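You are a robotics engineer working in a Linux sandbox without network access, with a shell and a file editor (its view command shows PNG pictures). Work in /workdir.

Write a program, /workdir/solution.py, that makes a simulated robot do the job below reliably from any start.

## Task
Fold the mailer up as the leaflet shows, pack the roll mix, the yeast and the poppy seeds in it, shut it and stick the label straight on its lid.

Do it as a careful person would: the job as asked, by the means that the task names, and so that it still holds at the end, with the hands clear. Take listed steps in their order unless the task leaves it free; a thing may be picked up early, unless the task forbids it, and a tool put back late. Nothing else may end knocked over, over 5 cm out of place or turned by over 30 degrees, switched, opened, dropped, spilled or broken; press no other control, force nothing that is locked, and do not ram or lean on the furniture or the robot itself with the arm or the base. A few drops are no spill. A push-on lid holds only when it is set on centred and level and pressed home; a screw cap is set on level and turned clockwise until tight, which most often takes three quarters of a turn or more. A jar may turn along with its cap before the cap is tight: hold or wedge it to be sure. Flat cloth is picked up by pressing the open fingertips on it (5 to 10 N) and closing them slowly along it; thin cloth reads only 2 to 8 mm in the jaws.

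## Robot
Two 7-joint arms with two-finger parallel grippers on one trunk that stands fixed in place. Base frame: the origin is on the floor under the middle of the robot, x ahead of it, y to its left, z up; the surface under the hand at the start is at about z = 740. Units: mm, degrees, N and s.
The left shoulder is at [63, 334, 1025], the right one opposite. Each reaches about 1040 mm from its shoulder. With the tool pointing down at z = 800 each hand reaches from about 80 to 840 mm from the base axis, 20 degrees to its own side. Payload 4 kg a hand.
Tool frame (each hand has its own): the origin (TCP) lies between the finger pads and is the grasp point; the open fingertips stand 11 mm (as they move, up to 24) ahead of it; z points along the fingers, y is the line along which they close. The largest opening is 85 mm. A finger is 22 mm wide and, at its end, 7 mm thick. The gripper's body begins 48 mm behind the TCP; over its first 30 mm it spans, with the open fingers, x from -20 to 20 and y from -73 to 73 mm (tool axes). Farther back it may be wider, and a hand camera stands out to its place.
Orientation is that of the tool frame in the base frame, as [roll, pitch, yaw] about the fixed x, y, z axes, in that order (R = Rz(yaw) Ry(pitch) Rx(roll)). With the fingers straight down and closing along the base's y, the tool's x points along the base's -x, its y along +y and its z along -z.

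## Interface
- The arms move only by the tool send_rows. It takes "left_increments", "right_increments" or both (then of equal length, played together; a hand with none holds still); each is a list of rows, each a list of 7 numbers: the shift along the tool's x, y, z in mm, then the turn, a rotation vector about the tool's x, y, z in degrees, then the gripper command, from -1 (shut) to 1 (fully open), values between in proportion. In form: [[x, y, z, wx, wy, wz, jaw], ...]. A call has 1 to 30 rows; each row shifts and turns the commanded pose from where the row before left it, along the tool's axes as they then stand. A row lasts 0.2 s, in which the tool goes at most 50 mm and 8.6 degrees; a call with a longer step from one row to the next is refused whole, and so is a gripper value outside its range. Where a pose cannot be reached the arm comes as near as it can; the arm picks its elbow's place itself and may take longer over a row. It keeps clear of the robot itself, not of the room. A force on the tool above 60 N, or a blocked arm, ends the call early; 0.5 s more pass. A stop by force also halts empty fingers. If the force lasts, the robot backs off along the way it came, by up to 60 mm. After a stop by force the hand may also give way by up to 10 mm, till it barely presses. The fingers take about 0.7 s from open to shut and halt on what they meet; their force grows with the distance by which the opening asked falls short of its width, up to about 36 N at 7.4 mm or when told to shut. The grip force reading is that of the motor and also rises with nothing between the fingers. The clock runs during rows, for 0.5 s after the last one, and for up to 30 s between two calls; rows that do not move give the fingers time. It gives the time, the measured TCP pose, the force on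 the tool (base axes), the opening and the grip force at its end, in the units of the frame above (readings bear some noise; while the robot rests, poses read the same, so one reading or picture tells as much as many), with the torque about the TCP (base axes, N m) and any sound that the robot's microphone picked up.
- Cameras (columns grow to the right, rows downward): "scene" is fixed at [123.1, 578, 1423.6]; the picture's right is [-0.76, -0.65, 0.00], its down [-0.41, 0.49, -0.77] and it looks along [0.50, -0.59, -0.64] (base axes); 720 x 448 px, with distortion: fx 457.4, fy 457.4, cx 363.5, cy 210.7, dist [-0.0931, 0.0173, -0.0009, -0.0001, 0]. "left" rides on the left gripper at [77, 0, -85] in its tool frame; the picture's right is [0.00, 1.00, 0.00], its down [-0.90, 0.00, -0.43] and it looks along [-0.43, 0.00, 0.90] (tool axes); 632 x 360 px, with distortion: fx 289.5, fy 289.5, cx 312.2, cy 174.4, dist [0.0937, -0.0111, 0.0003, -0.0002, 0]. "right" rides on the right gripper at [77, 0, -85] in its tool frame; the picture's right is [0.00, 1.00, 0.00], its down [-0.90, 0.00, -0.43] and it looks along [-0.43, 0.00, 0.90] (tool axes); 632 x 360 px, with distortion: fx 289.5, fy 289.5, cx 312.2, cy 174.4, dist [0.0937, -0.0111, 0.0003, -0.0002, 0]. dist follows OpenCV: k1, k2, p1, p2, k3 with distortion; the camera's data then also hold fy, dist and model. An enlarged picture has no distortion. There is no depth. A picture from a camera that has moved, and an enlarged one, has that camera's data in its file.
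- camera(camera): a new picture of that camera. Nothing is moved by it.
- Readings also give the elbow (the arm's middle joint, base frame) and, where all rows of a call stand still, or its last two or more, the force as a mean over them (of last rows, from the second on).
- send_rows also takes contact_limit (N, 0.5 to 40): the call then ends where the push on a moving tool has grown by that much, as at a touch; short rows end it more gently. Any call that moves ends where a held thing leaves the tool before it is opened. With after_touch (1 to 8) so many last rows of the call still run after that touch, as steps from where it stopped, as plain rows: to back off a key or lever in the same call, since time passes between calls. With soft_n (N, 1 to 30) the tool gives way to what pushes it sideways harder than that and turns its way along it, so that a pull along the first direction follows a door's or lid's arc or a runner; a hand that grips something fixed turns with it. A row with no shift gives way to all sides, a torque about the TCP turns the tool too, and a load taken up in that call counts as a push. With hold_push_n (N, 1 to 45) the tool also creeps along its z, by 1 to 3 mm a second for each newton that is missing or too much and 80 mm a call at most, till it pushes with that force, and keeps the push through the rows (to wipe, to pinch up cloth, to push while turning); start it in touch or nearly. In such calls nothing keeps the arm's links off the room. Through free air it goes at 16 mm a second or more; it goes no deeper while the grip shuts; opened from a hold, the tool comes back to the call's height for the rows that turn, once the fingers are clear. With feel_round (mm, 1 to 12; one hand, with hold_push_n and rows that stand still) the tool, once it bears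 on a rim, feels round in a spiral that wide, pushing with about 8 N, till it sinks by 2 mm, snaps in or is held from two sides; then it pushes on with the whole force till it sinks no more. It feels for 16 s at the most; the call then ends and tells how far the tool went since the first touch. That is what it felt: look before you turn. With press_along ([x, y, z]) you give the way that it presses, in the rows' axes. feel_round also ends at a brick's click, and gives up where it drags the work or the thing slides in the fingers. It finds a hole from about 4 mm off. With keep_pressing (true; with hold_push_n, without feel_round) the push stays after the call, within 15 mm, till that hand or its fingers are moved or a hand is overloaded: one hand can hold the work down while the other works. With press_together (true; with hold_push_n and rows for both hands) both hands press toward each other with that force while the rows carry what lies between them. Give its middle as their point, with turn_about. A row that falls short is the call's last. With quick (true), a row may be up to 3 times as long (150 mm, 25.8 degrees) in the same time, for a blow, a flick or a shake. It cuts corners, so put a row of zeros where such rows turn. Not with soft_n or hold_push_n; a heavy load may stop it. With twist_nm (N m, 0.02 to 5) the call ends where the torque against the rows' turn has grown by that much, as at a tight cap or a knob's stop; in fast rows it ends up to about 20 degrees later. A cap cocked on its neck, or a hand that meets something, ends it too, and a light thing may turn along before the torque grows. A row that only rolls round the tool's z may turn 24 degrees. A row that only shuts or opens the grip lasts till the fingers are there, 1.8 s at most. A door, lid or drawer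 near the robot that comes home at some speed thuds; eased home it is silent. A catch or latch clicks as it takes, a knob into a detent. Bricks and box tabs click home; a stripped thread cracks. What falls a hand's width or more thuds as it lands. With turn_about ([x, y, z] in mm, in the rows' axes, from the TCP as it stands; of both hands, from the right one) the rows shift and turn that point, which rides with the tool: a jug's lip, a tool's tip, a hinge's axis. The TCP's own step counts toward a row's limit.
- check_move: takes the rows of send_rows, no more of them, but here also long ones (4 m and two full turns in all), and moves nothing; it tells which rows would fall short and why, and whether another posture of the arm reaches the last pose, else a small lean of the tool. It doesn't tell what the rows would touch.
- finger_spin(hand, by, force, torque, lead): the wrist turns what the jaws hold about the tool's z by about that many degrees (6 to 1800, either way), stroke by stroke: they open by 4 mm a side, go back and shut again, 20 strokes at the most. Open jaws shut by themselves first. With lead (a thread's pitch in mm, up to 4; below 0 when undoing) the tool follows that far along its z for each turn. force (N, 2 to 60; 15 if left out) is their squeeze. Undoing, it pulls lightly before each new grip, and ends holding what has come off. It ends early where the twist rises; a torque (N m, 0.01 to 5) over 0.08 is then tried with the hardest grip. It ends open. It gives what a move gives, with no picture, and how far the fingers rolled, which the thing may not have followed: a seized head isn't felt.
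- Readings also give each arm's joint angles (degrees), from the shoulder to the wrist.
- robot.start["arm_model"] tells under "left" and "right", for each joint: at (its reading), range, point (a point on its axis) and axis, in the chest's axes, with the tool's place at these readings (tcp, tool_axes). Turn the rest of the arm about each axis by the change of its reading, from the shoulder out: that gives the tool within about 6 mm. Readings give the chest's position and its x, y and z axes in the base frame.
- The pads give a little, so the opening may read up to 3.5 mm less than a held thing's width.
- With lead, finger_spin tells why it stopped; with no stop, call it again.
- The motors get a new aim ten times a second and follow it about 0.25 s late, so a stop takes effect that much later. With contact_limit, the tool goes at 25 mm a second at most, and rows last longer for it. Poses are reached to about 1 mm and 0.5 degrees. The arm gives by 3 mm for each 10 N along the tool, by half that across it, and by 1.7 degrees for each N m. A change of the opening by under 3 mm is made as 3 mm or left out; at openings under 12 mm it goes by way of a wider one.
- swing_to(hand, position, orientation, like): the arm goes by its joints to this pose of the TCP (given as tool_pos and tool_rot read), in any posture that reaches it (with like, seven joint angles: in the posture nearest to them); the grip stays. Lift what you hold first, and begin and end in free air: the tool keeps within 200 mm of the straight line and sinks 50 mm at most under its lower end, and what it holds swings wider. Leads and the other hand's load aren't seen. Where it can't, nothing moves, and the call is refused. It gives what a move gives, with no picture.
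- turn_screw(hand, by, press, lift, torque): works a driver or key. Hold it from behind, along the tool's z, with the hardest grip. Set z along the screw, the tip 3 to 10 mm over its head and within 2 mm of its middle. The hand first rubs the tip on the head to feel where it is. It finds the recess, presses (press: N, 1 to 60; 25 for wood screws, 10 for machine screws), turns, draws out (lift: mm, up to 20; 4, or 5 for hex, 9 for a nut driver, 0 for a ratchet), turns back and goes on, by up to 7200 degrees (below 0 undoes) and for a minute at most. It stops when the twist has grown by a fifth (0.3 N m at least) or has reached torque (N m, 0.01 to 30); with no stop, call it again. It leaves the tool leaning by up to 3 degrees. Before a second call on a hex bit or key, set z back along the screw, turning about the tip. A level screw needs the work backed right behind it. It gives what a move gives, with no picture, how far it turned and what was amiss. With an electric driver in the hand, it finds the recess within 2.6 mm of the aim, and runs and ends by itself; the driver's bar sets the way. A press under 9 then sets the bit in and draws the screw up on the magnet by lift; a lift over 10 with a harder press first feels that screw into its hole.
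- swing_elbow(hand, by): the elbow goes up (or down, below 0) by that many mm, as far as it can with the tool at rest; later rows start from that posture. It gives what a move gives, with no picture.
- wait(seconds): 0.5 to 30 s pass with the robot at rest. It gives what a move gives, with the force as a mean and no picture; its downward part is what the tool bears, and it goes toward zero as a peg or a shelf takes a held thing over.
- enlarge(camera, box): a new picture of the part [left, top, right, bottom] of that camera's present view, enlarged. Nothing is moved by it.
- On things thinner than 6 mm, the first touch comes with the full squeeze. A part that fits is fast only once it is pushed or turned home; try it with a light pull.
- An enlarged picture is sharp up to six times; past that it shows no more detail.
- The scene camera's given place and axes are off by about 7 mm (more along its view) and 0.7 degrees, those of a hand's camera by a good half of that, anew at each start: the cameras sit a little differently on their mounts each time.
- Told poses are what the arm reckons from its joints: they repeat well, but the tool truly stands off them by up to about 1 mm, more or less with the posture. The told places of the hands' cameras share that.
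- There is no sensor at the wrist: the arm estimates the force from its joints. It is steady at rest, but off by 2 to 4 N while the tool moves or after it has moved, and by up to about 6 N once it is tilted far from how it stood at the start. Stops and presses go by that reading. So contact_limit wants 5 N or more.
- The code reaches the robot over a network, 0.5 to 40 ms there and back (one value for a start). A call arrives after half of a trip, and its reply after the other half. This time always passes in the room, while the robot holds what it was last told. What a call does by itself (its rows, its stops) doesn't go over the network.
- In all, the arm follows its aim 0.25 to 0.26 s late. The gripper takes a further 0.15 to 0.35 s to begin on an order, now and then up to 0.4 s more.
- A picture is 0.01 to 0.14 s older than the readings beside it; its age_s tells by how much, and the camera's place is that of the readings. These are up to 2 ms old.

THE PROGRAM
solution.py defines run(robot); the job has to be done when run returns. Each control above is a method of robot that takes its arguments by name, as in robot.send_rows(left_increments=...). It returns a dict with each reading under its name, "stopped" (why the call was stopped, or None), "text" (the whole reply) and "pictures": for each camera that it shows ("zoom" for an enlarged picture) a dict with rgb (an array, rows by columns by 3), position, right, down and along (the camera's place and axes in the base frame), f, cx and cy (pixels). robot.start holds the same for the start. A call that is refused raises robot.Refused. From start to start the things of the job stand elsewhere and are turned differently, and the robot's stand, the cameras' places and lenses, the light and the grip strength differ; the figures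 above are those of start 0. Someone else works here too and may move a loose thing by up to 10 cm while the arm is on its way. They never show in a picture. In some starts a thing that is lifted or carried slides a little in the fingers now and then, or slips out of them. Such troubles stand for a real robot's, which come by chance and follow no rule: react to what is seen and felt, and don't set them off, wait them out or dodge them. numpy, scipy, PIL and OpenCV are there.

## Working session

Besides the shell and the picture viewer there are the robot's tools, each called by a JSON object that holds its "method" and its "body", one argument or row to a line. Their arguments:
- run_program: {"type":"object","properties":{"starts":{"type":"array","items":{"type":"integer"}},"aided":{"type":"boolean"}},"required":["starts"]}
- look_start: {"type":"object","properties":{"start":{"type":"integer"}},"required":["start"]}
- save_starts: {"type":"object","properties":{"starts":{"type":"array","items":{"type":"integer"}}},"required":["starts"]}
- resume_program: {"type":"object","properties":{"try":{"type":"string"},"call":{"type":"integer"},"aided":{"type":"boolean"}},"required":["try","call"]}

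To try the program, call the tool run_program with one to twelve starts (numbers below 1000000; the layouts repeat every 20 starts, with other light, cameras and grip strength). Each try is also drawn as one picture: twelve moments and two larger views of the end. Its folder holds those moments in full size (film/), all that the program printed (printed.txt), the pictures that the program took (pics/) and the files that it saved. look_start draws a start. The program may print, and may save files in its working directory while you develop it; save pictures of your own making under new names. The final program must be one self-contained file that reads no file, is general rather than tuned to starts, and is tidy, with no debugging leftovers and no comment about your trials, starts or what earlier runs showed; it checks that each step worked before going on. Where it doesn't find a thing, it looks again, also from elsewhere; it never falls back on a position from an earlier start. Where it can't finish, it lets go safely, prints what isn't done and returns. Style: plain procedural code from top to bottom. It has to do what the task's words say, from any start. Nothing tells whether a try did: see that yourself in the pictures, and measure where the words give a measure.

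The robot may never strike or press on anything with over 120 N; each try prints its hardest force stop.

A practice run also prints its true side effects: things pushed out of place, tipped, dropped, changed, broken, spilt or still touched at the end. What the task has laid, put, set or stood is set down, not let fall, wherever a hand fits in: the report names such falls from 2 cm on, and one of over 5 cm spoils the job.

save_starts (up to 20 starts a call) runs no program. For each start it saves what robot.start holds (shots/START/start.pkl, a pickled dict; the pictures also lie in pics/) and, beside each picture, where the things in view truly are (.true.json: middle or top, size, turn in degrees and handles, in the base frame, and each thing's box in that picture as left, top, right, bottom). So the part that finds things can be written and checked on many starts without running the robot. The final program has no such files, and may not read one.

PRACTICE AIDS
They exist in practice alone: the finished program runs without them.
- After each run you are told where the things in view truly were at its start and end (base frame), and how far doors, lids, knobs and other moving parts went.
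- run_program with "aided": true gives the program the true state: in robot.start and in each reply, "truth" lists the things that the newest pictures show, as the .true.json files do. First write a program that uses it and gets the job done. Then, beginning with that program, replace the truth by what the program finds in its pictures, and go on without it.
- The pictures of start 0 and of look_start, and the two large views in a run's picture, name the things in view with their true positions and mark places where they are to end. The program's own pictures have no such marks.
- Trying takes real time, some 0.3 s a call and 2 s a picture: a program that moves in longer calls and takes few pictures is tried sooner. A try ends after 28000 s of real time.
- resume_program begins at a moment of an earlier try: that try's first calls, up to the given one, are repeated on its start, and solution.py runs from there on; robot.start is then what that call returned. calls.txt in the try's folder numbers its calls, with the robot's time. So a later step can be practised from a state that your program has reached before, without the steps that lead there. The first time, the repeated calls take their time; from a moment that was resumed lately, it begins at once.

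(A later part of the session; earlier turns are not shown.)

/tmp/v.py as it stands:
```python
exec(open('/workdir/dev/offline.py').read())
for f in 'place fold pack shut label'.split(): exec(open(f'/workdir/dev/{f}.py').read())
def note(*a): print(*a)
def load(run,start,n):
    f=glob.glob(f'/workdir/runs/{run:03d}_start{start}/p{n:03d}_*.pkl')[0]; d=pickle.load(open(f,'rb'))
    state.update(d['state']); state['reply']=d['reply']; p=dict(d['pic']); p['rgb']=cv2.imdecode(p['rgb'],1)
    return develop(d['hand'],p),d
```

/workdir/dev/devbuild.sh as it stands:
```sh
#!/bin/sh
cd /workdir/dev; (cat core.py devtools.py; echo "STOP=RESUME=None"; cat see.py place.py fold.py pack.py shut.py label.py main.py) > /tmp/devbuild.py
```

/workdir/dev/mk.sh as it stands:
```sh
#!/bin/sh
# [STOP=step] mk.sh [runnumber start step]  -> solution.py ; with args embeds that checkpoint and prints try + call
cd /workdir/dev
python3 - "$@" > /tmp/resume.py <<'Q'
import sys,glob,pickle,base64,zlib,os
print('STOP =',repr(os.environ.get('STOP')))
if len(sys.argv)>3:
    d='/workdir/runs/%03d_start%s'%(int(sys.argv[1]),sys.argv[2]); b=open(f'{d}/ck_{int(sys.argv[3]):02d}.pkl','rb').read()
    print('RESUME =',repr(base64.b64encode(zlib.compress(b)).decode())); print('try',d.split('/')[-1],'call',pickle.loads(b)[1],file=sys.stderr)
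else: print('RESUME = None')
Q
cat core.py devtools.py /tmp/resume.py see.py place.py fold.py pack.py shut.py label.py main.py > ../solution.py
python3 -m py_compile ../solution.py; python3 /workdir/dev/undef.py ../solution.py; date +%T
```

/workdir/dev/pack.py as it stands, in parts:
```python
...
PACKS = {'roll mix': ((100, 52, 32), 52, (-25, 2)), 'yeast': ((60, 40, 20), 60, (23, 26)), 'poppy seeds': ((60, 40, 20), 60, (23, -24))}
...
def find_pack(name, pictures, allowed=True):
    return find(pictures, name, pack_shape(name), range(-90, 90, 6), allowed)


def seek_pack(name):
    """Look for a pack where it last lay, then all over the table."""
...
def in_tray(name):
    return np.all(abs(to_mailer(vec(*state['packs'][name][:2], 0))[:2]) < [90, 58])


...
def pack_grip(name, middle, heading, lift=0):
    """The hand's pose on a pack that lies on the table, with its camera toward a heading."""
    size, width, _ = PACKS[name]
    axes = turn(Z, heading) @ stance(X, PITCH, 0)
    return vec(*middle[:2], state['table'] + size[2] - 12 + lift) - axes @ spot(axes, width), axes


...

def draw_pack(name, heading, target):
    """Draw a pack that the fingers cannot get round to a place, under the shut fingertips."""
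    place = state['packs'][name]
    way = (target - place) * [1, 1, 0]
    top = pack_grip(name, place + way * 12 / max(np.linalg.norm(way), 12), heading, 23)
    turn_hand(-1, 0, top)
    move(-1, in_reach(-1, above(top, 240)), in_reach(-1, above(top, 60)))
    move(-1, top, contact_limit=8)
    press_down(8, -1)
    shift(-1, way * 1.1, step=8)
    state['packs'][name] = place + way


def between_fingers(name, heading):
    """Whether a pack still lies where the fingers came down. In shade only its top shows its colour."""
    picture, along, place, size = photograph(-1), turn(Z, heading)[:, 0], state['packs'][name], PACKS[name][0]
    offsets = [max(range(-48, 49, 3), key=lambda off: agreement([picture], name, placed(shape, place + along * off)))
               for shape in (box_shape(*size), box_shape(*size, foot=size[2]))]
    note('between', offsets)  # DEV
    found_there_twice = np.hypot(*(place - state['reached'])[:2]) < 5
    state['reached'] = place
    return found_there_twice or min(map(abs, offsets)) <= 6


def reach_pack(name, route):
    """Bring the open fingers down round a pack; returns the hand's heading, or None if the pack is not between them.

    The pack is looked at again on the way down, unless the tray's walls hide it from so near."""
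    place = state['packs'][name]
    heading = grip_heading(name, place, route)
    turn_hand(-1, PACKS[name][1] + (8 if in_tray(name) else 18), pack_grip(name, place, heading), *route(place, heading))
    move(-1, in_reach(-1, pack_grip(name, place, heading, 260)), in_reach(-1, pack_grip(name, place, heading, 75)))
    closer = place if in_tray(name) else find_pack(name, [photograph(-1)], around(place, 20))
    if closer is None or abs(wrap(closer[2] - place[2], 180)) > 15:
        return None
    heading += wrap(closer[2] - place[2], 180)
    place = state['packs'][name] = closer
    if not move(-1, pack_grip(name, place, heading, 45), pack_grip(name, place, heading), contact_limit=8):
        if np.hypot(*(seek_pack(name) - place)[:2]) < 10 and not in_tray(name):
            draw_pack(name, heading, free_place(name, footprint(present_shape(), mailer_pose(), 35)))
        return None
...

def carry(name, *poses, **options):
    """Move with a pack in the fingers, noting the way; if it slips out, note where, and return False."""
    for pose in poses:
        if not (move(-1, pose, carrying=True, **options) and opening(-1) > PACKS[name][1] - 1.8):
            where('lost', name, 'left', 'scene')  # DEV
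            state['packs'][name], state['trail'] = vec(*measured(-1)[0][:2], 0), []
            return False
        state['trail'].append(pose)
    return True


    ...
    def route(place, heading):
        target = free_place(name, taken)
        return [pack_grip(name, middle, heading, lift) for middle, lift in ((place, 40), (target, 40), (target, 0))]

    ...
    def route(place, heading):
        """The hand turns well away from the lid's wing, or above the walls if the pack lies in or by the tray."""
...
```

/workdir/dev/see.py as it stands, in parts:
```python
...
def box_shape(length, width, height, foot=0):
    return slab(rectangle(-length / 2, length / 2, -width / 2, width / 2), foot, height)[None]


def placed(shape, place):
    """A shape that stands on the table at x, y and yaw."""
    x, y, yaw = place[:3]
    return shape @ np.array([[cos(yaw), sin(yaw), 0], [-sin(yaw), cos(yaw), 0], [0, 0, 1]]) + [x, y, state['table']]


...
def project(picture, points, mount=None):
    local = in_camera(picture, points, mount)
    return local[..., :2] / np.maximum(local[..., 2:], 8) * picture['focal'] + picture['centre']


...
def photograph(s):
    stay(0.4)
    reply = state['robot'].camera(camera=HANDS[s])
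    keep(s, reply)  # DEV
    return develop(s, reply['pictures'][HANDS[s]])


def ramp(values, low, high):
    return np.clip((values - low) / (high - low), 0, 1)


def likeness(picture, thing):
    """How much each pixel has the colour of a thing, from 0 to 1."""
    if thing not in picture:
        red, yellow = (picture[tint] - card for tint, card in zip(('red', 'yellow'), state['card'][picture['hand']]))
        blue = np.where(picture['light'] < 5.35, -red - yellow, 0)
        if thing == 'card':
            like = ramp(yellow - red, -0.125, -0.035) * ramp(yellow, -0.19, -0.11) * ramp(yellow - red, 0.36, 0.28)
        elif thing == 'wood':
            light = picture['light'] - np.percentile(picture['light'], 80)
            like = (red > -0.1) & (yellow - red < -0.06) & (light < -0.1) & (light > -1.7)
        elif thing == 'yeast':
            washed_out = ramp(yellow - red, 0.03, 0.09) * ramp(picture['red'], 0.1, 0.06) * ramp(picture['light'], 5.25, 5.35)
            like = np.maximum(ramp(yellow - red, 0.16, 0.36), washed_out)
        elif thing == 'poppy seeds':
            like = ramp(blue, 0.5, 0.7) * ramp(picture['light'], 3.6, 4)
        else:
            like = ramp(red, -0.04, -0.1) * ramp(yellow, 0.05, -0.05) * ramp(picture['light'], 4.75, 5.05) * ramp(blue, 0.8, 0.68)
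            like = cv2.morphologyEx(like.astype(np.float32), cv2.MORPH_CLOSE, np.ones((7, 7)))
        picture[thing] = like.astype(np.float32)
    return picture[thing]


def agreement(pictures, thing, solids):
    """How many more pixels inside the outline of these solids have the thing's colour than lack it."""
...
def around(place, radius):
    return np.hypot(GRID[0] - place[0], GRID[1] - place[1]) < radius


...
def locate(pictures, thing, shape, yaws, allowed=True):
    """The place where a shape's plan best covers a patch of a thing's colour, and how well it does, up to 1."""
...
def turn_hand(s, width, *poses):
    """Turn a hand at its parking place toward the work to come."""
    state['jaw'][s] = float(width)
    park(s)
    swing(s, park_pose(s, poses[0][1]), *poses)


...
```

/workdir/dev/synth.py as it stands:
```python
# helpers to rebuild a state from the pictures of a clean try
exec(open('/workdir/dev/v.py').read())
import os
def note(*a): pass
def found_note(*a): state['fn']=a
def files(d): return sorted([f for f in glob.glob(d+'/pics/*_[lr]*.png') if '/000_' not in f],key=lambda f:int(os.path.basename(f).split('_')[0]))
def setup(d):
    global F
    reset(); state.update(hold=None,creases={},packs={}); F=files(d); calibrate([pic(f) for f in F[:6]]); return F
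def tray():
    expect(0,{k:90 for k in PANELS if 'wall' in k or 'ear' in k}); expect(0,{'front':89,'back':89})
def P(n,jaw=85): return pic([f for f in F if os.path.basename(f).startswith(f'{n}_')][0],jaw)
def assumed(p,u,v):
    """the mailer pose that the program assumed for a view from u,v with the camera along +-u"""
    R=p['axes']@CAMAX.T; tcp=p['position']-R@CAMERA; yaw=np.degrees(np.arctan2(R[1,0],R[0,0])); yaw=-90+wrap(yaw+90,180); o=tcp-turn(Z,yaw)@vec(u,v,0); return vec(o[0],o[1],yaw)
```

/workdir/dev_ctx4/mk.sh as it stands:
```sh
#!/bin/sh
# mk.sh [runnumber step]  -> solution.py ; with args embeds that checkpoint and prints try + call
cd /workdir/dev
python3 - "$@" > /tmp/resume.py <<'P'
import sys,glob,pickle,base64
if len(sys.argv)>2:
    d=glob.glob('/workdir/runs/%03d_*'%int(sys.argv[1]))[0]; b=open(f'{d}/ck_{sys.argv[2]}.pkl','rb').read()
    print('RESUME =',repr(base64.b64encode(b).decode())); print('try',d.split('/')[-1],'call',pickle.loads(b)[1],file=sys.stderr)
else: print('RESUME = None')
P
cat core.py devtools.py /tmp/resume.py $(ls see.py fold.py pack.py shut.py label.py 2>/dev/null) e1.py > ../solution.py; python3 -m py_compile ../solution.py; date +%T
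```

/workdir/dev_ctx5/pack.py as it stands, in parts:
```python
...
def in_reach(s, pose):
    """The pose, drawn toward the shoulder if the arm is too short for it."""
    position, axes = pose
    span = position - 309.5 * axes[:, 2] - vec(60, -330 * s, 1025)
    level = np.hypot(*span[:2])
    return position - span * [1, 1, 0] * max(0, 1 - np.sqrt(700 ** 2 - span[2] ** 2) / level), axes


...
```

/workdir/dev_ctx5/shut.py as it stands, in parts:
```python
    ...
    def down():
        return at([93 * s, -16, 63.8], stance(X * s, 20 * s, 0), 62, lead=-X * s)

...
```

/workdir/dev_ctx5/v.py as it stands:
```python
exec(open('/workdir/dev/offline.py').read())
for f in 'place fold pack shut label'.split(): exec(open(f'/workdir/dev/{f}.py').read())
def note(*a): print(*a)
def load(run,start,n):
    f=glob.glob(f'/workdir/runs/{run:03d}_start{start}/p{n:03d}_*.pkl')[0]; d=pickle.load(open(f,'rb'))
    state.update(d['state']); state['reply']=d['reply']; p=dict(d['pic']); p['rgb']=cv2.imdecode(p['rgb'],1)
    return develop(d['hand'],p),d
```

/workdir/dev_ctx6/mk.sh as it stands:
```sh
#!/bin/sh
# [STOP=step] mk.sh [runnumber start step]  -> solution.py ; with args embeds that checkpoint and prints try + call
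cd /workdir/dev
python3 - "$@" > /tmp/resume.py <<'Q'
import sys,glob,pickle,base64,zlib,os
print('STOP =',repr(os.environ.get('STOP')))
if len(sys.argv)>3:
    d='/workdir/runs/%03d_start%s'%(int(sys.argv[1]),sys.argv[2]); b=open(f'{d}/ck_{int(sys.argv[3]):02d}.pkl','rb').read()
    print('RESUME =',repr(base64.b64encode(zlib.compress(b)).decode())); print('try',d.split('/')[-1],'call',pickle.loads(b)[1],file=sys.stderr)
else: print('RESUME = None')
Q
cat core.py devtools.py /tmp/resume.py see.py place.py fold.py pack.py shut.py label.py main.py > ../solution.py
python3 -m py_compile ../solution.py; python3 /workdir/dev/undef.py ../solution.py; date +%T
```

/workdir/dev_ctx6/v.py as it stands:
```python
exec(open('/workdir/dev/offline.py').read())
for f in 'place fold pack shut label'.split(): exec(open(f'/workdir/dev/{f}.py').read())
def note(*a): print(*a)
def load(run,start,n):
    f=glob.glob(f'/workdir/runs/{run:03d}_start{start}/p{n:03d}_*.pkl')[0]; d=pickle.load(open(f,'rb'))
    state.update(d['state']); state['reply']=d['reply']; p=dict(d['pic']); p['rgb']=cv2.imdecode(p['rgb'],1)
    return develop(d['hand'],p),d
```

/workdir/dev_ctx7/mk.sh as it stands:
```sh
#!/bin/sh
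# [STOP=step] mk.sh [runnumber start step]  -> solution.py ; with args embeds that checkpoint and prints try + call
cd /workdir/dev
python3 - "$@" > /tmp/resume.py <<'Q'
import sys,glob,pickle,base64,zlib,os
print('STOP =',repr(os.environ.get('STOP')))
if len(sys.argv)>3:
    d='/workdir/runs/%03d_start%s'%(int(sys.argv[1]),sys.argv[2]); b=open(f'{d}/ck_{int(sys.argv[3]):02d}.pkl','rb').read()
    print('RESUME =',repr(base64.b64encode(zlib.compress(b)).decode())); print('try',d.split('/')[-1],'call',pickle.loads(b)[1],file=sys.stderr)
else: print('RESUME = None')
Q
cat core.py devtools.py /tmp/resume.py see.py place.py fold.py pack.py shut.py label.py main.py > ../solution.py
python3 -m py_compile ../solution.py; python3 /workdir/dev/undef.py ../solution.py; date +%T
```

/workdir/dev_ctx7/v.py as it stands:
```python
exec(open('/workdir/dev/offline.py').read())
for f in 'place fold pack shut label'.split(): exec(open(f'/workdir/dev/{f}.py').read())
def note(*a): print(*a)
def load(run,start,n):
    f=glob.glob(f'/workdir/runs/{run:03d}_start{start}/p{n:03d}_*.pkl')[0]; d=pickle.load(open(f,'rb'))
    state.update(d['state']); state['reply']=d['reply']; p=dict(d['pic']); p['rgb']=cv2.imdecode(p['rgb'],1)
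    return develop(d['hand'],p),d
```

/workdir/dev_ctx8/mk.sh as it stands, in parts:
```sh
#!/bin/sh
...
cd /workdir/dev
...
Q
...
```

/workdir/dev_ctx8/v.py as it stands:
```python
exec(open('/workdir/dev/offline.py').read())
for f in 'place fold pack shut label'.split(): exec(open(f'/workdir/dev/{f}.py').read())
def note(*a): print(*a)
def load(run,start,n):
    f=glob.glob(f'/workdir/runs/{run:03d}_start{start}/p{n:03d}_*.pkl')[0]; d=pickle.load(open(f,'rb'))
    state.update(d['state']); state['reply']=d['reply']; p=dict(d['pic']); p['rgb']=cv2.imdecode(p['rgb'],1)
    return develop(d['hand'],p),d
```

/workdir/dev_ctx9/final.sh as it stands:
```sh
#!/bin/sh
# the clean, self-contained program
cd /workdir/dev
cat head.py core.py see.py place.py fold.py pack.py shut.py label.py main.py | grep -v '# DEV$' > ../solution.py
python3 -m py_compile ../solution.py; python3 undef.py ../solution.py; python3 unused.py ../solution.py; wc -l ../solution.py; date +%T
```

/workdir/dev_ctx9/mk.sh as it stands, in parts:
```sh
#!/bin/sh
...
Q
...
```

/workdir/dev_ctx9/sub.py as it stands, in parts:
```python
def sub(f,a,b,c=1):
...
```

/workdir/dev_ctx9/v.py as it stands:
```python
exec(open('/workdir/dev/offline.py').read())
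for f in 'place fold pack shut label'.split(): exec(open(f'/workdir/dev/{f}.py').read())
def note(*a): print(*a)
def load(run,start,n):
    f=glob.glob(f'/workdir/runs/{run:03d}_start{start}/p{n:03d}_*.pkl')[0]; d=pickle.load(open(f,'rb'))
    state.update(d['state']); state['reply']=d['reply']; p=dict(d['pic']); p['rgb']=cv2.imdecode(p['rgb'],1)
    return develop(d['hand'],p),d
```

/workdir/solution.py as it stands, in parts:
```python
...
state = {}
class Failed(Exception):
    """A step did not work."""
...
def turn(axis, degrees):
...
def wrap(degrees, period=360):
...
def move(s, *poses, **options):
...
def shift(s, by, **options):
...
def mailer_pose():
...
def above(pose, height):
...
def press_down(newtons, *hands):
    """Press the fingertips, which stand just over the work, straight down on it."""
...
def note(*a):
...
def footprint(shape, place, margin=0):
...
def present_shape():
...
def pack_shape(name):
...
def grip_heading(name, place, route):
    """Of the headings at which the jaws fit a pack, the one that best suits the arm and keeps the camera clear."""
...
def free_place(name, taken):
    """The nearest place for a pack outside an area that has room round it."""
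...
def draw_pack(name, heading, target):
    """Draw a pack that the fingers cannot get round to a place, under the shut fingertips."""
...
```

{"method": "resume_program", "body": {
  "try": "068_start256",
  "call": 640,
  "aided": true
}}

```text
start 256: the program ran to its end; ended at 1179 s after 92 calls; force stops 0; side effects: none; picture: runs/071_start256/film.png
truly, at the start (base frame, mm): mailer middle [467.0, -2.0, 741.0], turned -58.0 degrees; roll mix middle [642.0, 319.0, 756.0], turned 34.0 degrees; mailer inside top [470.0, 0.0, 743.0], turned -58.0 degrees; yeast middle [411.0, 258.0, 750.0], turned -2.0 degrees; poppy seeds middle [495.0, 279.0, 750.0], turned -175.0 degrees; label middle [632.0, -314.0, 815.0], turned -64.0 degrees; mailer front wall middle [392.0, -48.0, 741.0], turned to 0.0 degrees (shut 90.0, open 0.0); mailer right front ear middle [457.0, -151.0, 741.0], turned to -0.0 degrees (shut 90.0, open 0.0); mailer right outer wall middle [534.0, -110.0, 741.0], turned to -0.0 degrees (shut 90.0, open 0.0); mailer right wall top middle [551.0, -138.0, 741.0], turned to 0.0 degrees (shut 90.0, open 0.0); mailer right inner wall middle [568.0, -165.0, 741.0], turned to 0.0 degrees (shut 90.0, open 0.0); mailer back wall middle [542.0, 44.0, 741.0], turned to -0.0 degrees (shut 90.0, open 0.0); mailer right back ear middle [604.0, -59.0, 741.0], turned to 0.0 degrees (shut 90.0, open 0.0); mailer left back ear middle [477.0, 147.0, 741.0], turned to 0.0 degrees (shut 90.0, open 0.0); mailer left lid wing middle [559.0, 183.0, 741.0], turned to 0.0 degrees (shut 90.0, open 0.0); mailer left inner wall middle [366.0, 161.0, 741.0], turned to 0.0 degrees (shut 90.0, open 0.0)
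truly, at the end (base frame, mm): mailer middle [423.0, -27.0, 741.0], turned -87.0 degrees; roll mix middle [423.0, 23.0, 759.0], turned 2.0 degrees; mailer inside top [427.0, -27.0, 743.0], turned -87.0 degrees; yeast middle [452.0, -50.0, 753.0], turned -87.0 degrees; poppy seeds middle [399.0, -51.0, 753.0], turned -86.0 degrees; label middle [632.0, -314.0, 815.0], turned -64.0 degrees; mailer tuck flap middle [486.0, -24.0, 940.0], turned to 1.4 degrees (shut 90.0, open 0.0); mailer lid middle [484.0, -24.0, 857.0], turned to -0.8 degrees (shut 90.0, open 0.0); mailer right lid wing middle [489.0, -133.0, 858.0], turned to 0.2 degrees (shut 90.0, open 0.0); mailer left lid wing middle [479.0, 84.0, 858.0], turned to 0.0 degrees (shut 90.0, open 0.0); mailer right wall top middle [428.0, -122.0, 800.0], turned to 86.4 degrees (shut 90.0, open 0.0); mailer left wall top middle [419.0, 68.0, 800.0], turned to 85.7 degrees (shut 90.0, open 0.0); mailer front wall middle [364.0, -30.0, 770.0], turned to 89.3 degrees (shut 90.0, open 0.0); mailer right outer wall middle [428.0, -126.0, 771.0], turned to 89.5 degrees (shut 90.0, open 0.0); mailer right inner wall middle [427.0, -119.0, 771.0], turned to 92.8 degrees (shut 90.0, open 0.0); mailer back wall middle [482.0, -24.0, 771.0], turned to 89.4 degrees (shut 90.0, open 0.0)
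truly, parts that move: mailer front wall turns from 90 (shut) to 0 (open) degrees: 0 at the start, 0 to 89.4 on the way, 89.3 at the end; mailer right front ear turns from 90 (shut) to 0 (open) degrees: -0 at the start, -0 to -0 on the way, -0 at the end; mailer right outer wall turns from 90 (shut) to 0 (open) degrees: -0 at the start, -0 to 90.3 on the way, 89.5 at the end; mailer right wall top turns from 90 (shut) to 0 (open) degrees: 0 at the start, 0 to 86.5 on the way, 86.4 at the end; mailer right inner wall turns from 90 (shut) to 0 (open) degrees: 0 at the start, 0 to 92.8 on the way, 92.8 at the end; mailer back wall turns from 90 (shut) to 0 (open) degrees: -0 at the start, -0 to 89.4 on the way, 89.4 at the end; mailer right back ear turns from 90 (shut) to 0 (open) degrees: 0 at the start, 0 to 0 on the way, 0 at the end; mailer left back ear turns from 90 (shut) to 0 (open) degrees: 0 at the start, 0 to 89.5 on the way, 89.5 at the end
The mailer is folded, packed, shut and labelled.
```

```bash
cd /workdir && cd runs/071_start256 && cut -c1-170 log.txt | head -50
```

```text
1051 == 12pack poppy seeds
1055 look p501 m=0.98 at [423. -28. -87.] err [ 2.2 -0.7 -0.5] L=4~8/-1 T=10~10/1! LW=3~7/0 RW=5~10/0
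1061 find p502 poppy seeds [387.  -46.3 -87.2] s=0.66 m=0.60 d=0.9 err [-1.   0.7] -0 z24 tilt 139
1072   ! ["stopped in row 3 (left hand): the force on the tool changed by as much as was asked; the commanded pose now lies on the row's line"]
1076 find p503 poppy seeds [387.3 -46.3 -87. ] s=0.66 m=0.60 d=1.0 err [-0.7 -0.3] 0 z24 tilt 139
1079 find p504 poppy seeds [387.1 -46.1 -87.3] s=0.63 m=0.57 d=1.0 err [-0.9 -0.1] -0 z24 tilt 139
1088 look p505 m=0.93 at [423. -27. -87.] err [ 2.7 -1.4 -0.5] T=5~10/1 LW=4~3/0
1109   ! ["stopped in row 2 (left hand): the force on the tool changed by as much as was asked; the commanded pose now lies on the row's line"]
1116 look p506 m=0.96 at [423. -27. -87.] err [ 2.5 -1.1 -0.7] T=5~10/1 LW=7~5/0 RW=7~8/0
1119 find p507 poppy seeds [387.4 -45.8 -86.5] s=0.69 m=0.60 d=0.9 err [-0.6  0.2] 0 z23 tilt 143
1130   ! ["stopped in row 3 (left hand): the force on the tool changed by as much as was asked; the commanded pose now lies on the row's line"]
1134 find p508 poppy seeds [387.6 -45.7 -87.2] s=0.70 m=0.60 d=0.9 err [-0.4  0.3] -0 z23 tilt 143
1137 find p509 poppy seeds [387.6 -45.7 -87.2] s=0.67 m=0.60 d=0.9 err [-0.4  0.3] -0 z23 tilt 143
1146 look p510 m=0.95 at [423. -27. -87.] err [ 1.3 -1.3 -0.4] T=5~10/1 LW=3~3/0 RW=4~2/0
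1171   ! ['stopped in row 3 (right hand): LEFT']
1176 look p511 m=0.94 at [423. -27. -87.] err [ 2.6 -1.  -0.7] T=5~10/1 LW=7~5/0 RW=8~8/0
1179 find p512 poppy seeds [402.9 -50.9 -86. ] s=0.85 m=0.65 d=0.8 err [3.9 0.1] -0 z13 tilt 180
1179 packed poppy seeds true [399.0, -51.0, 753.0] -86.0 in mailer [ 21.9 -27.5  13. ] 2 tilt 180
```

```bash
cd /workdir && grep -h hanging runs/06*/log.txt | awk '{print $NF}' | sort | uniq -c | tr '\n' ' '; echo; STOP=16 dev/mk.sh 64 200 11 && python3 - <<'E'
s=open('/workdir/solution.py').read()
s+='''

_once=set()
def _first(k):
    if k in _once: return False
    _once.add(k); note('INJECT',k); return True
_sd=set_down
def set_down(name,lift):
    if _first('set_down'): raise Failed('injected')
    return _sd(name,lift)
_pu=pick_up
def pick_up(name,route):
    if name=='poppy seeds' and _first('draw'):
        p=state['packs'][name]; h=grip_heading(name,p,route); t=free_place(name, footprint(present_shape(), mailer_pose(), 35)|footprint(pack_shape(name),p))
        note('draw from',p,'to',t); draw_pack(name,h,t); return False
    return _pu(name,route)
_log=log
def log(tag,*a,**k):
    r=_log(tag,*a,**k)
    if tag.split()[0] in('squeezed',) and _first('wing'): raise Failed('injected')
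    if tag.startswith('tuck over') and _first('tuck'): raise Failed('injected')
    if tag.startswith('lid down') and _first('lid'): raise Failed('injected')
    return r
'''
open('/workdir/solution.py','w').write(s)
E
```

```text
      1 m=0.90       4 m=0.91       8 m=0.92       7 m=0.93       5 m=0.94       3 m=0.95 
16:17:47try 064_start200 call 481
```

{"method": "resume_program", "body": {
  "try": "064_start200",
  "call": 481,
  "aided": true
}}

```text
start 200: the program ran to its end; ended at 1406 s after 374 calls; force stops 0; side effects: none; picture: runs/072_start200/film.png
truly, at the start (base frame, mm): mailer middle [496.0, 42.0, 741.0], turned -88.0 degrees; roll mix middle [765.0, 245.0, 756.0], turned 35.0 degrees; mailer inside top [500.0, 42.0, 743.0], turned -88.0 degrees; yeast middle [458.0, 317.0, 750.0], turned -99.0 degrees; poppy seeds middle [640.0, 270.0, 750.0], turned -116.0 degrees; label middle [695.0, -220.0, 815.0], turned -124.0 degrees; mailer right outer wall middle [501.0, -85.0, 741.0], turned to -0.0 degrees (shut 90.0, open 0.0); mailer right back ear middle [588.0, -75.0, 741.0], turned to 0.0 degrees (shut 90.0, open 0.0); mailer right wall top middle [503.0, -118.0, 741.0], turned to 0.0 degrees (shut 90.0, open 0.0); mailer right inner wall middle [504.0, -149.0, 741.0], turned to 0.0 degrees (shut 90.0, open 0.0); mailer right front ear middle [414.0, -82.0, 741.0], turned to -0.0 degrees (shut 90.0, open 0.0); mailer back wall middle [584.0, 46.0, 741.0], turned to -0.0 degrees (shut 90.0, open 0.0); mailer right lid wing middle [676.0, -59.0, 741.0], turned to 0.0 degrees (shut 90.0, open 0.0); mailer front wall middle [409.0, 39.0, 741.0], turned to 0.0 degrees (shut 90.0, open 0.0); mailer lid middle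 [671.0, 49.0, 741.0], turned to -0.0 degrees (shut 90.0, open 0.0); label feeder middle [724.0, -240.0, 777.0], turned -124.0 degrees
truly, at the end (base frame, mm): mailer middle [523.0, 29.0, 741.0], turned -91.0 degrees; roll mix middle [525.0, 80.0, 759.0], turned -1.0 degrees; label middle [695.0, -220.0, 815.0], turned -124.0 degrees; mailer right wall top middle [522.0, -67.0, 800.0], turned to 86.5 degrees (shut 90.0, open 0.0); mailer right lid wing middle [521.0, -57.0, 778.0], turned to 95.2 degrees (shut 90.0, open 0.0); mailer right outer wall middle [521.0, -70.0, 771.0], turned to 89.5 degrees (shut 90.0, open 0.0); mailer right inner wall middle [522.0, -63.0, 771.0], turned to 92.8 degrees (shut 90.0, open 0.0); mailer lid middle [523.0, 29.0, 799.0], turned to 89.7 degrees (shut 90.0, open 0.0); mailer tuck flap middle [466.0, 29.0, 773.0], turned to 89.9 degrees (shut 90.0, open 0.0); mailer back wall middle [581.0, 28.0, 771.0], turned to 90.9 degrees (shut 90.0, open 0.0); mailer front wall middle [463.0, 29.0, 770.0], turned to 89.4 degrees (shut 90.0, open 0.0); mailer left wall top middle [523.0, 124.0, 800.0], turned to 84.2 degrees (shut 90.0, open 0.0); mailer left lid wing middle [523.0, 113.0, 778.0], turned to 95.8 degrees (shut 90.0, open 0.0); label feeder middle [724.0, -240.0, 777.0], turned -124.0 degrees; mailer left inner wall middle [523.0, 120.0, 772.0], turned to 95.0 degrees (shut 90.0, open 0.0); mailer left front ear middle [490.0, 124.0, 769.0], turned to 89.5 degrees (shut 90.0, open 0.0)
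truly, parts that move: mailer right outer wall turns from 90 (shut) to 0 (open) degrees: -0 at the start, -0 to 90.5 on the way, 89.5 at the end; mailer right back ear turns from 90 (shut) to 0 (open) degrees: 0 at the start, -62.7 to 120.2 on the way, 89.5 at the end; mailer right wall top turns from 90 (shut) to 0 (open) degrees: 0 at the start, -3 to 87.2 on the way, 86.5 at the end; mailer right inner wall turns from 90 (shut) to 0 (open) degrees: 0 at the start, 0 to 140.1 on the way, 92.8 at the end; mailer right front ear turns from 90 (shut) to 0 (open) degrees: -0 at the start, -34.9 to 121.7 on the way, 89.5 at the end; mailer back wall turns from 90 (shut) to 0 (open) degrees: -0 at the start, -0 to 157.5 on the way, 90.9 at the end; mailer right lid wing turns from 90 (shut) to 0 (open) degrees: 0 at the start, -3.2 to 160.2 on the way, 95.2 at the end; mailer front wall turns from 90 (shut) to 0 (open) degrees: 0 at the start, 0 to 150 on the way, 89.4 at the end
Could not pack the yeast: injected.
Could not fold the left wing: injected.
Could not fold the tuck flap: injected.
Could not shut the lid: injected.
The mailer is folded, packed, shut and labelled.
```

```bash
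cd /workdir && cd runs/072_start200 && grep -v '^[0-9]* look' log.txt | cut -c1-190 | head -90
```

```text
797 == 11pack yeast
806 find p502 yeast [461.  345.   80.6] s=0.84 m=0.97 d=0.8 err [1. 1.] -0 z10 tilt 0
812 find p503 yeast [460.3 344.4  81.2] s=0.54 m=0.69 d=0.3 err [0.3 0.4] 0 z10 tilt 0
817 between [0, 18]
819 grip yeast -189 59.7 5.6
831 INJECT set_down
831 FAILED ['File "solution.py", line 1468, in put_in', 'File "solution.py", line 1439, in lower_into_tray', 'File "solution.py", line 1843, in set_down', "if _first('set_down'): raise Faile
831 failed R 214,-19,247 f -1,-0,-1 L 23,26,81 f -2,-2,-0 |  | -1,-1,1 1 0
841   ! ["stopped in row 3 (left hand): the force on the tool changed by as much as was asked; the commanded pose now lies on the row's line"]
855 find p507 yeast [462.5 345.4  81.2] s=0.17 m=0.62 d=0.9 err [0.5 0.4] 0 z10 tilt 0
858 find p508 yeast [462.6 345.6 -97.2] s=0.48 m=0.89 d=0.8 err [0.6 0.6] 2 z10 tilt 0
862 find p509 yeast [572. 380.  78.] s=0.19 m=0.00 d=8.0 err [110.  35.] -3 z10 tilt 0
865   ! ['left hand out of reach, approached as far as the arm can: row 6 (row 6: joint 6, 7 at its end (1 is at the shoulder); short by 12.']
866 find p510 yeast [560. 536.  78.] s=0.19 m=0.00 d=8.0 err [ 98. 191.] -3 z10 tilt 0
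871 find p511 yeast [462.3 347.2  81.5] s=0.86 m=1.00 d=0.8 err [0.3 2.2] 0 z10 tilt 0
878 find p512 yeast [461.9 345.1  81.2] s=0.71 m=0.60 d=0.3 err [-0.1  0.1] 0 z10 tilt 0
883 between [3, 18]
885 grip yeast -189 59.7 6.7
900 laid R 214,-19,247 f -1,-1,-0 L 23,26,11 f -1,1,-2 |  | -0,-1,1 1 0
906 find p515 yeast [547.   11.8 -89.3] s=0.94 m=1.00 d=0.7 err [2.  0.8] 1 z13 tilt 0
906 packed yeast true [545.0, 11.0, 753.0] -90.0 in mailer [21.8 26.2 13. ] 0 tilt 0
906 == 12pack poppy seeds
917 find p517 poppy seeds [640.6 271.   61.2] s=0.89 m=0.85 d=0.9 err [0.6 1. ] -3 z10 tilt 0
917 INJECT draw
917 draw from [640.6 271.   61.2] to [580.  312.   61.2]
951 find p518 poppy seeds [624.  283.2  62.8] s=0.89 m=0.74 d=0.9 err [1.  1.2] -1 z10 tilt 0
973 find p519 poppy seeds [623.7 283.   63.6] s=0.79 m=0.64 d=0.3 err [0.7 1. ] -0 z10 tilt 0
978 between [0, 18]
980 grip poppy seeds -206 59.7 8.0
995 laid R 215,-20,246 f -0,1,0 L 22,-24,11 f 1,-0,-1 |  | 0,-1,1 1 0
1001 find p522 poppy seeds [499.3  11.8 -87.4] s=0.84 m=0.65 d=1.0 err [4.3 1.8] 3 z13 tilt 0
1001 packed poppy seeds true [495.0, 10.0, 753.0] -90.0 in mailer [ 22.9 -23.8  13. ] 0 tilt 0
1001 == 13fold_wing -1
1057 squeezed 13.5 R 104,-18,57 f -1,1,-29 L -62,54,103 f -0,-2,-3 | LLW=159 L=0 | 1,-0,1 0 0
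1057 INJECT wing
1057 FAILED ['File "solution.py", line 1825, in run', 'File "solution.py", line 1518, in fold_wing', 'File "solution.py", line 1854, in log', "if tag.split()[0] in('squeezed',) and _first('w
1057 failed R 104,-18,57 f -1,1,-29 L -62,54,103 f -0,-2,-3 |  | 1,-0,1 0 0
1114 squeezed 13.2 R 105,-18,57 f -2,2,-29 L -62,54,103 f -2,-2,-2 | LLW=160 | 1,-1,1 0 0
1123 == 14fold_tuck
1124   ! ['stopped in row 3 (right hand): LEFT']
1164 tuck pinched 2.6 R 52,59,202 f -3,2,3 L -106,-19,56 f -1,-1,-33 | LLW=96 | -1,-1,2 1 0
1175 tuck over R 52,53,162 f -1,4,1 L -106,-19,56 f -1,-1,-33 | L=-6 TF=121 | -1,-0,1 1 0
1175 INJECT tuck
1175 FAILED ['File "solution.py", line 1825, in run', 'File "solution.py", line 1549, in fold_tuck', 'File "solution.py", line 1855, in log', "if tag.startswith('tuck over') and _first('tuck
1175 failed R 52,53,162 f -1,4,1 L -106,-19,56 f -1,-1,-33 |  | -1,-0,1 1 0
1231 tuck pinched 2.6 R 52,52,191 f -3,4,1 L -106,-19,56 f 0,0,-31 | L=-4 RLW=-1 TF=53 | -0,-2,3 0 1
1242 tuck over R 54,54,165 f -7,3,-5 L -105,-19,57 f -1,-0,-31 | L=-6 RLW=-3 TF=120 | -0,-1,1 1 0
1252 == 15fold_wing 1
1283 squeezed 13.5 R 62,54,103 f -1,2,1 L -105,-19,57 f 0,-1,-31 | L=0 RLW=160 | -1,-1,1 0 0
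1292 == 16shut_lid
1317 lid down R 0,-64,65 f -0,-1,-4 L -107,-17,56 f -0,-1,-30 | L=77 RLW=95 TF=65 | -3,-0,1 0 0
1317 INJECT lid
1317 FAILED ['File "solution.py", line 1825, in run', 'File "solution.py", line 1574, in shut_lid', 'File "solution.py", line 1856, in log', "if tag.startswith('lid down') and _first('lid'):
1317 failed R 0,-64,65 f -0,-1,-4 L -107,-17,56 f -0,-1,-30 | BW=91 | -3,-0,1 0 0
1370 lid down R 1,-64,64 f -1,-1,-4 L -106,-17,57 f -0,-0,-32 | L=78 | -2,1,1 -1 0
1371 in -98 [-0.4 -0.2 -1.7] [-1.3 -0.3 -1. ]
1373 in -78 [-0.7  2.2 -3.3] [-0.8  0.   0.6]
1374 in -68 [-0.   2.2 -4.6] [-1.  -0.   0.7]
1375   ! ['stopped in row 2 (right hand): LEFT']
1376 in -58 [-1.   0.2 -2.6] [-0.9 -0.2  0.3]
1378   ! ['stopped in row 2 (right hand): LEFT']
1378 in -48 [-1.7  0.3 -4.3] [-1.3  0.3  0.4]
1378 in-48 R -0,-16,76 f -2,0,-4 L -105,-17,57 f -1,0,-34 | BW=90 L=57 TF=106 | -2,2,1 0 0
1380   ! ['stopped in row 2 (right hand): LEFT']
1382   ! ['stopped in row 2 (right hand): LEFT']
1384 w50 R 0,-21,73 f -0,-4,-3 L -105,-17,56 f -2,0,-35 | BW=91 L=68 TF=118 | -1,2,1 -1 0
1386   ! ['stopped in row 4 (right hand): LEFT']
1389 home R -0,-50,50 f 1,0,-4 L -105,-18,56 f 0,2,-35 | L=90 TF=90 | -1,1,1 -1 0
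1399   ! ['stopped in row 4 (left hand): LEFT']
1406 alone R 149,-1,245 f 1,-0,-1 L -331,-124,272 f -2,-2,-1 |  | -3,1,1 -1 0
```

```bash
cd /workdir && cat > /tmp/y.py <<'E'
exec(open('/workdir/dev/v.py').read())
ims=[]
for n in (502,507,508,511):
    p,d=load(72,200,n); like=likeness(p,'yeast')
    c=project(p,np.array(d['truth']['yeast']['centre'])+[0,0,10]).round().astype(int); x,y=c
    sl=np.s_[max(y-60,0):max(y-60,0)+120,max(x-80,0):max(x-80,0)+160]
    w=np.s_[y-8:y+8,x-8:x+8]
    print(n,c,p['rgb'][w].reshape(-1,3).mean(0).round(),[round(float(np.median(p[k][w])),2) for k in('red','yellow','light')],state['card'][-1].round(2).tolist())
    ims.append(np.vstack([p['rgb'][sl],np.dstack([like[sl]*255]*3)]))
cv2.imwrite('/tmp/a.png',cv2.resize(np.hstack(ims)[...,::-1].clip(0,255).astype(np.uint8),None,fx=2,fy=2))
E
python3 /tmp/y.py
```

```text
502 [314 104] [245. 241. 167.] [0.01, 0.36, 5.5] [0.17000000178813934, 0.33000001311302185]
507 [315 105] [250. 248. 207.] [0.01, 0.18, 5.53] [0.17000000178813934, 0.33000001311302185]
508 [353  49] [232. 234. 188.] [-0.01, 0.21, 5.47] [0.17000000178813934, 0.33000001311302185]
511 [199  74] [230. 228. 161.] [0.01, 0.34, 5.45] [0.17000000178813934, 0.33000001311302185]
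```

View /tmp/a.png

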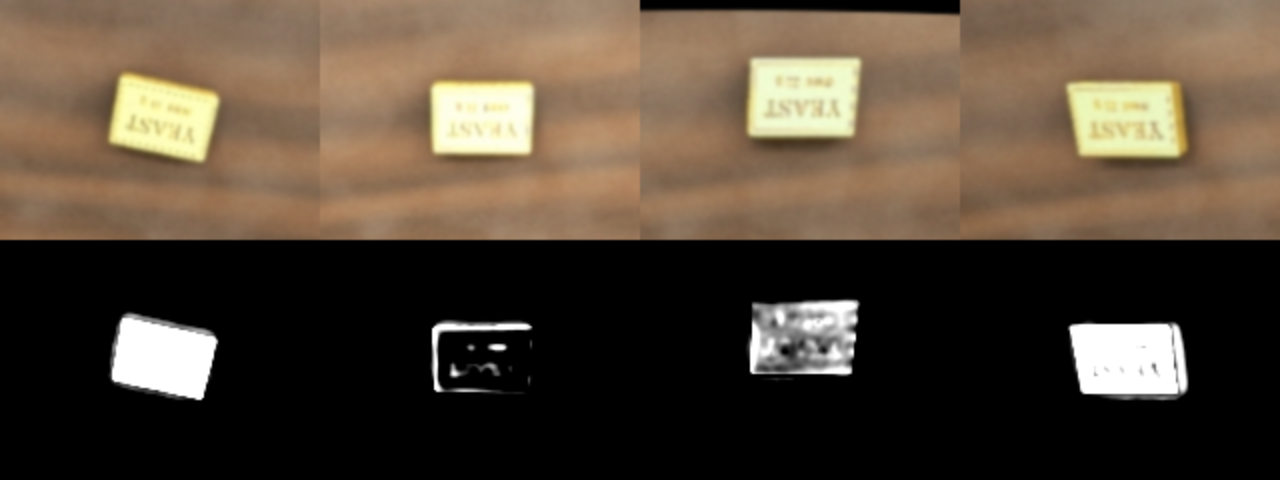

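```bash
cd /workdir && cat > /tmp/y2.py <<'E'
exec(open('/workdir/dev/v.py').read())
import os,re,sys
cv2.setNumThreads(1)
def note(*a): pass
def found_note(*a): state['fn']=a
def variant(p,lo,hi):
    red, yellow = (p[t] - c for t, c in zip(('red', 'yellow'), state['card'][p['hand']]))
    w = ramp(yellow - red, lo, hi) * ramp(p['red'], 0.1, 0.06) * ramp(p['light'], 5.25, 5.35)
    p.pop('yeast votes',None); p['yeast']=np.maximum(ramp(yellow - red, 0.16, 0.36), w).astype(np.float32)
rows=[]
for lg in sorted(glob.glob('/workdir/runs/0[67]*/log.txt')):
    run,start=re.search(r'(\d+)_start(\d+)',lg).groups()
    for l in open(lg):
        m=re.match(r'\d+ find p(\d+) yeast',l)
        if not m or int(m.group(1))<=6: continue
        try: p,d=load(int(run),start,int(m.group(1)))
        except Exception as e: continue
        t=d['truth'].get('yeast')
        if not t: continue
        out=[]
        for lo,hi in ((.03,.09),(-.04,.02),(-.07,-.02)):
            variant(p,lo,hi); r=find_pack('yeast',[p],around(t['centre'],170)); a=state['fn']
            out+=[a[2],a[3],np.hypot(*(a[1][:2]-t['centre'][:2]))]
        rows.append((run,start,m.group(1),out))
A=np.array([r[3] for r in rows]); print(len(A)); print('min',A.min(0).round(2).tolist()); print('p10',np.percentile(A,10,axis=0).round(2).tolist()); print('med',np.median(A,0).round(2).tolist())
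for r in rows:
    o=r[3]
    if min(o[0::3])<.6 or max(o[2::3])>4.5: print(*r[:3],np.round(o,2).tolist())
E
timeout 560 python3 /tmp/y2.py
```

```text
137
min [0.18, 0.0, 0.05, 0.18, 0.0, 0.05, 0.18, 0.0, 0.05]
p10 [0.85, 0.54, 0.8, 0.86, 0.61, 0.78, 0.86, 0.61, 0.78]
med [0.94, 0.98, 1.72, 0.94, 0.98, 1.72, 0.94, 0.98, 1.72]
064 200 50 [0.49, 0.55, 0.61, 0.72, 0.51, 0.69, 0.84, 0.54, 0.72]
072 200 503 [0.54, 0.69, 0.52, 0.76, 0.69, 0.51, 0.87, 0.7, 0.55]
072 200 507 [0.19, 0.0, 153.46, 0.48, 1.0, 1.23, 0.68, 1.0, 1.03]
072 200 508 [0.48, 0.89, 0.8, 0.76, 1.0, 0.53, 0.76, 1.0, 0.52]
072 200 509 [0.19, 0.0, 144.27, 0.19, 0.0, 144.27, 0.19, 0.0, 144.27]
072 200 510 [0.18, 0.0, 143.6, 0.18, 0.0, 143.6, 0.18, 0.0, 143.6]
```

```bash
cd /workdir && cat > /tmp/y3.py <<'E'
exec(open('/workdir/dev/synth.py').read())
import os,re,sys
cv2.setNumThreads(1)
def variant(p,lo,hi):
    red, yellow = (p[t] - c for t, c in zip(('red', 'yellow'), state['card'][p['hand']]))
    w = ramp(yellow - red, lo, hi) * ramp(p['red'], 0.1, 0.06) * ramp(p['light'], 5.25, 5.35)
    p.pop('yeast votes',None); p['yeast']=np.maximum(ramp(yellow - red, 0.16, 0.36), w).astype(np.float32)
ds=sorted(glob.glob('/workdir/runs/06[34678]_*'))
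pid=os.fork()
for d in ds[pid==0::2]:
    try: F=setup(d)
    except Exception as e: continue
    ps=[pic(f) for f in F[:6]]; out=[]
    for lo,hi in ((.03,.09),(-.07,-.02)):
        for p in ps: variant(p,lo,hi)
        place,score=locate(ps,'yeast',pack_shape('yeast'),range(-90,90,15))
        second=max(locate([p],'yeast',pack_shape('yeast'),range(-90,90,30),~around(place,70))[1] for p in ps[1:4])
        out+=[*place[:2],round(float(score),2),round(float(second),2)]
    print(d[-3:],out[2:4],out[6:],'MOVED' if np.hypot(out[0]-out[4],out[1]-out[5])>8 else '',end=' | ',flush=True)
if pid: os.waitpid(pid,0)
E
timeout 570 python3 /tmp/y3.py
```

```text
117 [0.87, 0.29] [0.87, 0.7]  | 113 [0.89, 0.29] [0.89, 0.29]  | 121 [0.89, 0.29] [0.89, 0.29]  | 119 [0.9, 0.29] [0.9, 0.29]  | 125 [0.9, 0.29] [0.9, 0.29]  | 123 [0.9, 0.29] [0.9, 0.29]  | 135 [0.92, 0.29] [0.92, 0.29]  | 129 [0.91, 0.29] [0.91, 0.29]  | 125 [0.9, 0.29] [0.9, 0.29]  | 117 [0.87, 0.29] [0.87, 0.7]  | 200 [0.91, 0.29] [0.91, 0.29]  | 135 [0.92, 0.29] [0.92, 0.29]  | 206 [0.91, 0.29] [0.91, 0.29]  | 202 [0.95, 0.29] [0.95, 0.62]  | 214 [0.81, 0.29] [0.81, 0.29]  | 211 [0.93, 0.29] [0.93, 0.29]  | 223 [0.92, 0.3] [0.92, 0.57]  | 221 [0.84, 0.29] [0.84, 0.29]  | 224 [0.92, 0.29] [0.92, 0.29]  | 227 [0.93, 0.29] [0.93, 0.72]  | 228 [0.89, 0.29] [0.89, 0.29]  | 229 [0.87, 0.29] [0.87, 0.61]  | 230 [0.83, 0.29] [0.83, 0.33]  | 232 [0.94, 0.29] [0.94, 0.29]  | 242 [0.95, 0.29] [0.95, 0.49]  | 240 [0.91, 0.29] [0.91, 0.29]  | 246 [0.88, 0.3] [0.88, 0.3]  | 245 [0.91, 0.29] [0.91, 0.53]  | 251 [0.92, 0.29] [0.92, 0.29]  | 248 [0.92, 0.29] [0.92, 0.29]  | 254 [0.88, 0.29] [0.88, 0.29]  | 253 [0.89, 0.29] [0.89, 0.29]  | 256 [0.85, 0.29] [0.85, 0.29]  | 255 [0.93, 0.29] [0.93, 0.29]  | 258 [0.89, 0.29] [0.89, 0.29]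  | 257 [0.87, 0.29] [0.87, 0.29]  | 261 [0.73, 0.29] [0.73, 0.29]  | 259 [0.87, 0.29] [0.87, 0.46]  | 274 [0.87, 0.29] [0.87, 0.53]  | 268 [0.92, 0.29] [0.92, 0.29]  | /tmp/y3.py:9: DeprecationWarning: This process (pid=16547) is multi-threaded, use of fork() may lead to deadlocks in the child.
  pid=os.fork()
```

```bash
cd /workdir && sed -e "s/((.03,.09),(-.07,-.02))/((-.04,.02),(-.01,.05))/" -e "s#^ds=.*#ds=[d for d in sorted(glob.glob('/workdir/runs/06[4678]_*')) if d[-3:] in '117 202 223 227 229 242 245 259 274']#" /tmp/y3.py > /tmp/y4.py && timeout 570 python3 -W ignore /tmp/y4.py
```

```text
202 [0.95, 0.29] [0.95, 0.29]  | 117 [0.87, 0.31] [0.87, 0.29]  | 227 [0.93, 0.53] [0.93, 0.29]  | 223 [0.92, 0.53] [0.92, 0.3]  | 242 [0.95, 0.29] [0.95, 0.29]  | 229 [0.87, 0.29] [0.87, 0.29]  | 259 [0.87, 0.29] [0.87, 0.29]  | 245 [0.91, 0.29] [0.91, 0.29]  | 274 [0.87, 0.29] [0.87, 0.29]  | 
```

```bash
cd /workdir/dev && PYTHONPATH=. python3 - <<'E'
from sub import sub
sub('see.py',"ramp(yellow - red, 0.03, 0.09) * ramp(picture['red']","ramp(yellow - red, -0.01, 0.05) * ramp(picture['red']")
s=open('pack.py').read()
a=s.index('def draw_pack('); b=s.index('def carry(')
s=s[:a]+'''def draw_pack(name, heading, target):
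    """Draw a pack that the fingers cannot get round to a place, under the shut fingertips.

    They press behind its middle, so that it does not tip, but in the tray ahead of it, away from the wall."""
    place = state['packs'][name]
    way = (target - place) * [1, 1, 0]
    top = pack_grip(name, place + way * (12 if in_tray(name) else -8) / max(np.linalg.norm(way), 12), heading, 23)
    turn_hand(-1, 0, top)
    move(-1, in_reach(-1, above(top, 240)), in_reach(-1, above(top, 60)))
    move(-1, top, contact_limit=8)
    press_down(10, -1)
    shift(-1, way * 1.1, step=8)
    state['packs'][name] = place + way


def between_fingers(name, heading):
    """Whether a pack still lies where the fingers came down. In shade only its top shows its colour."""
    picture, along, place, size = photograph(-1), turn(Z, heading)[:, 0], state['packs'][name], PACKS[name][0]
    offsets = [max(range(-48, 49, 3), key=lambda off: agreement([picture], name, placed(shape, place + along * off)))
               for shape in (box_shape(*size), box_shape(*size, foot=size[2]))]
    note('between', offsets)  # DEV
    return min(map(abs, offsets)) <= 6


def reach_pack(name, route):
    """Bring the open fingers down round a pack; returns the hand's heading, or None if the pack is not between them.

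    Glare or the tray's walls can hide a pack from near by; then it is enough that it was found twice at one place from above."""
    place = state['packs'][name]
    sure, state['reached'] = in_tray(name) or np.hypot(*(place - state['reached'])[:2]) < 6, place
    heading = grip_heading(name, place, route)
    turn_hand(-1, PACKS[name][1] + (8 if in_tray(name) else 18), pack_grip(name, place, heading), *route(place, heading))
    move(-1, in_reach(-1, pack_grip(name, place, heading, 260)), in_reach(-1, pack_grip(name, place, heading, 75)))
    closer = find_pack(name, [photograph(-1)], around(place, 20))
    if closer is not None and abs(wrap(closer[2] - place[2], 180)) < 15:
        heading += wrap(closer[2] - place[2], 180)
        place = state['packs'][name] = closer
    elif not sure:
        return None
    if not move(-1, pack_grip(name, place, heading, 45), pack_grip(name, place, heading), contact_limit=8):
        if np.hypot(*(seek_pack(name) - place)[:2]) < 10 and not in_tray(name):
            draw_pack(name, heading, free_place(name, footprint(present_shape(), mailer_pose(), 35)))
        return None
    return heading if sure or between_fingers(name, heading) else None


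'''+s[b:]
open('pack.py','w').write(s)
E
cd .. && dev/devbuild.sh && CLAMP=1 timeout 300 python3 dev/mc.py 0 20 | grep -v '{}'; dev/final.sh && cp solution.py dev/final_d.py && rm -rf dev_ctx10 && cp -r dev dev_ctx10 && grep -n "DEV\|note(\|log(\|where(" solution.py | head
```

```text
long lines 0 140
1697 ../solution.py
17:27:12
433:    red, green, blue = np.log(cv2.GaussianBlur(rgba[..., :3], (0, 0), 1.1) + 3).transpose(2, 0, 1)
457:        blue = np.where(picture['light'] < 5.35, -red - yellow, 0)
821:    best = np.where(GRID[0] > max(state['edge'] + 170, 420), room, -np.inf).argmax()
```

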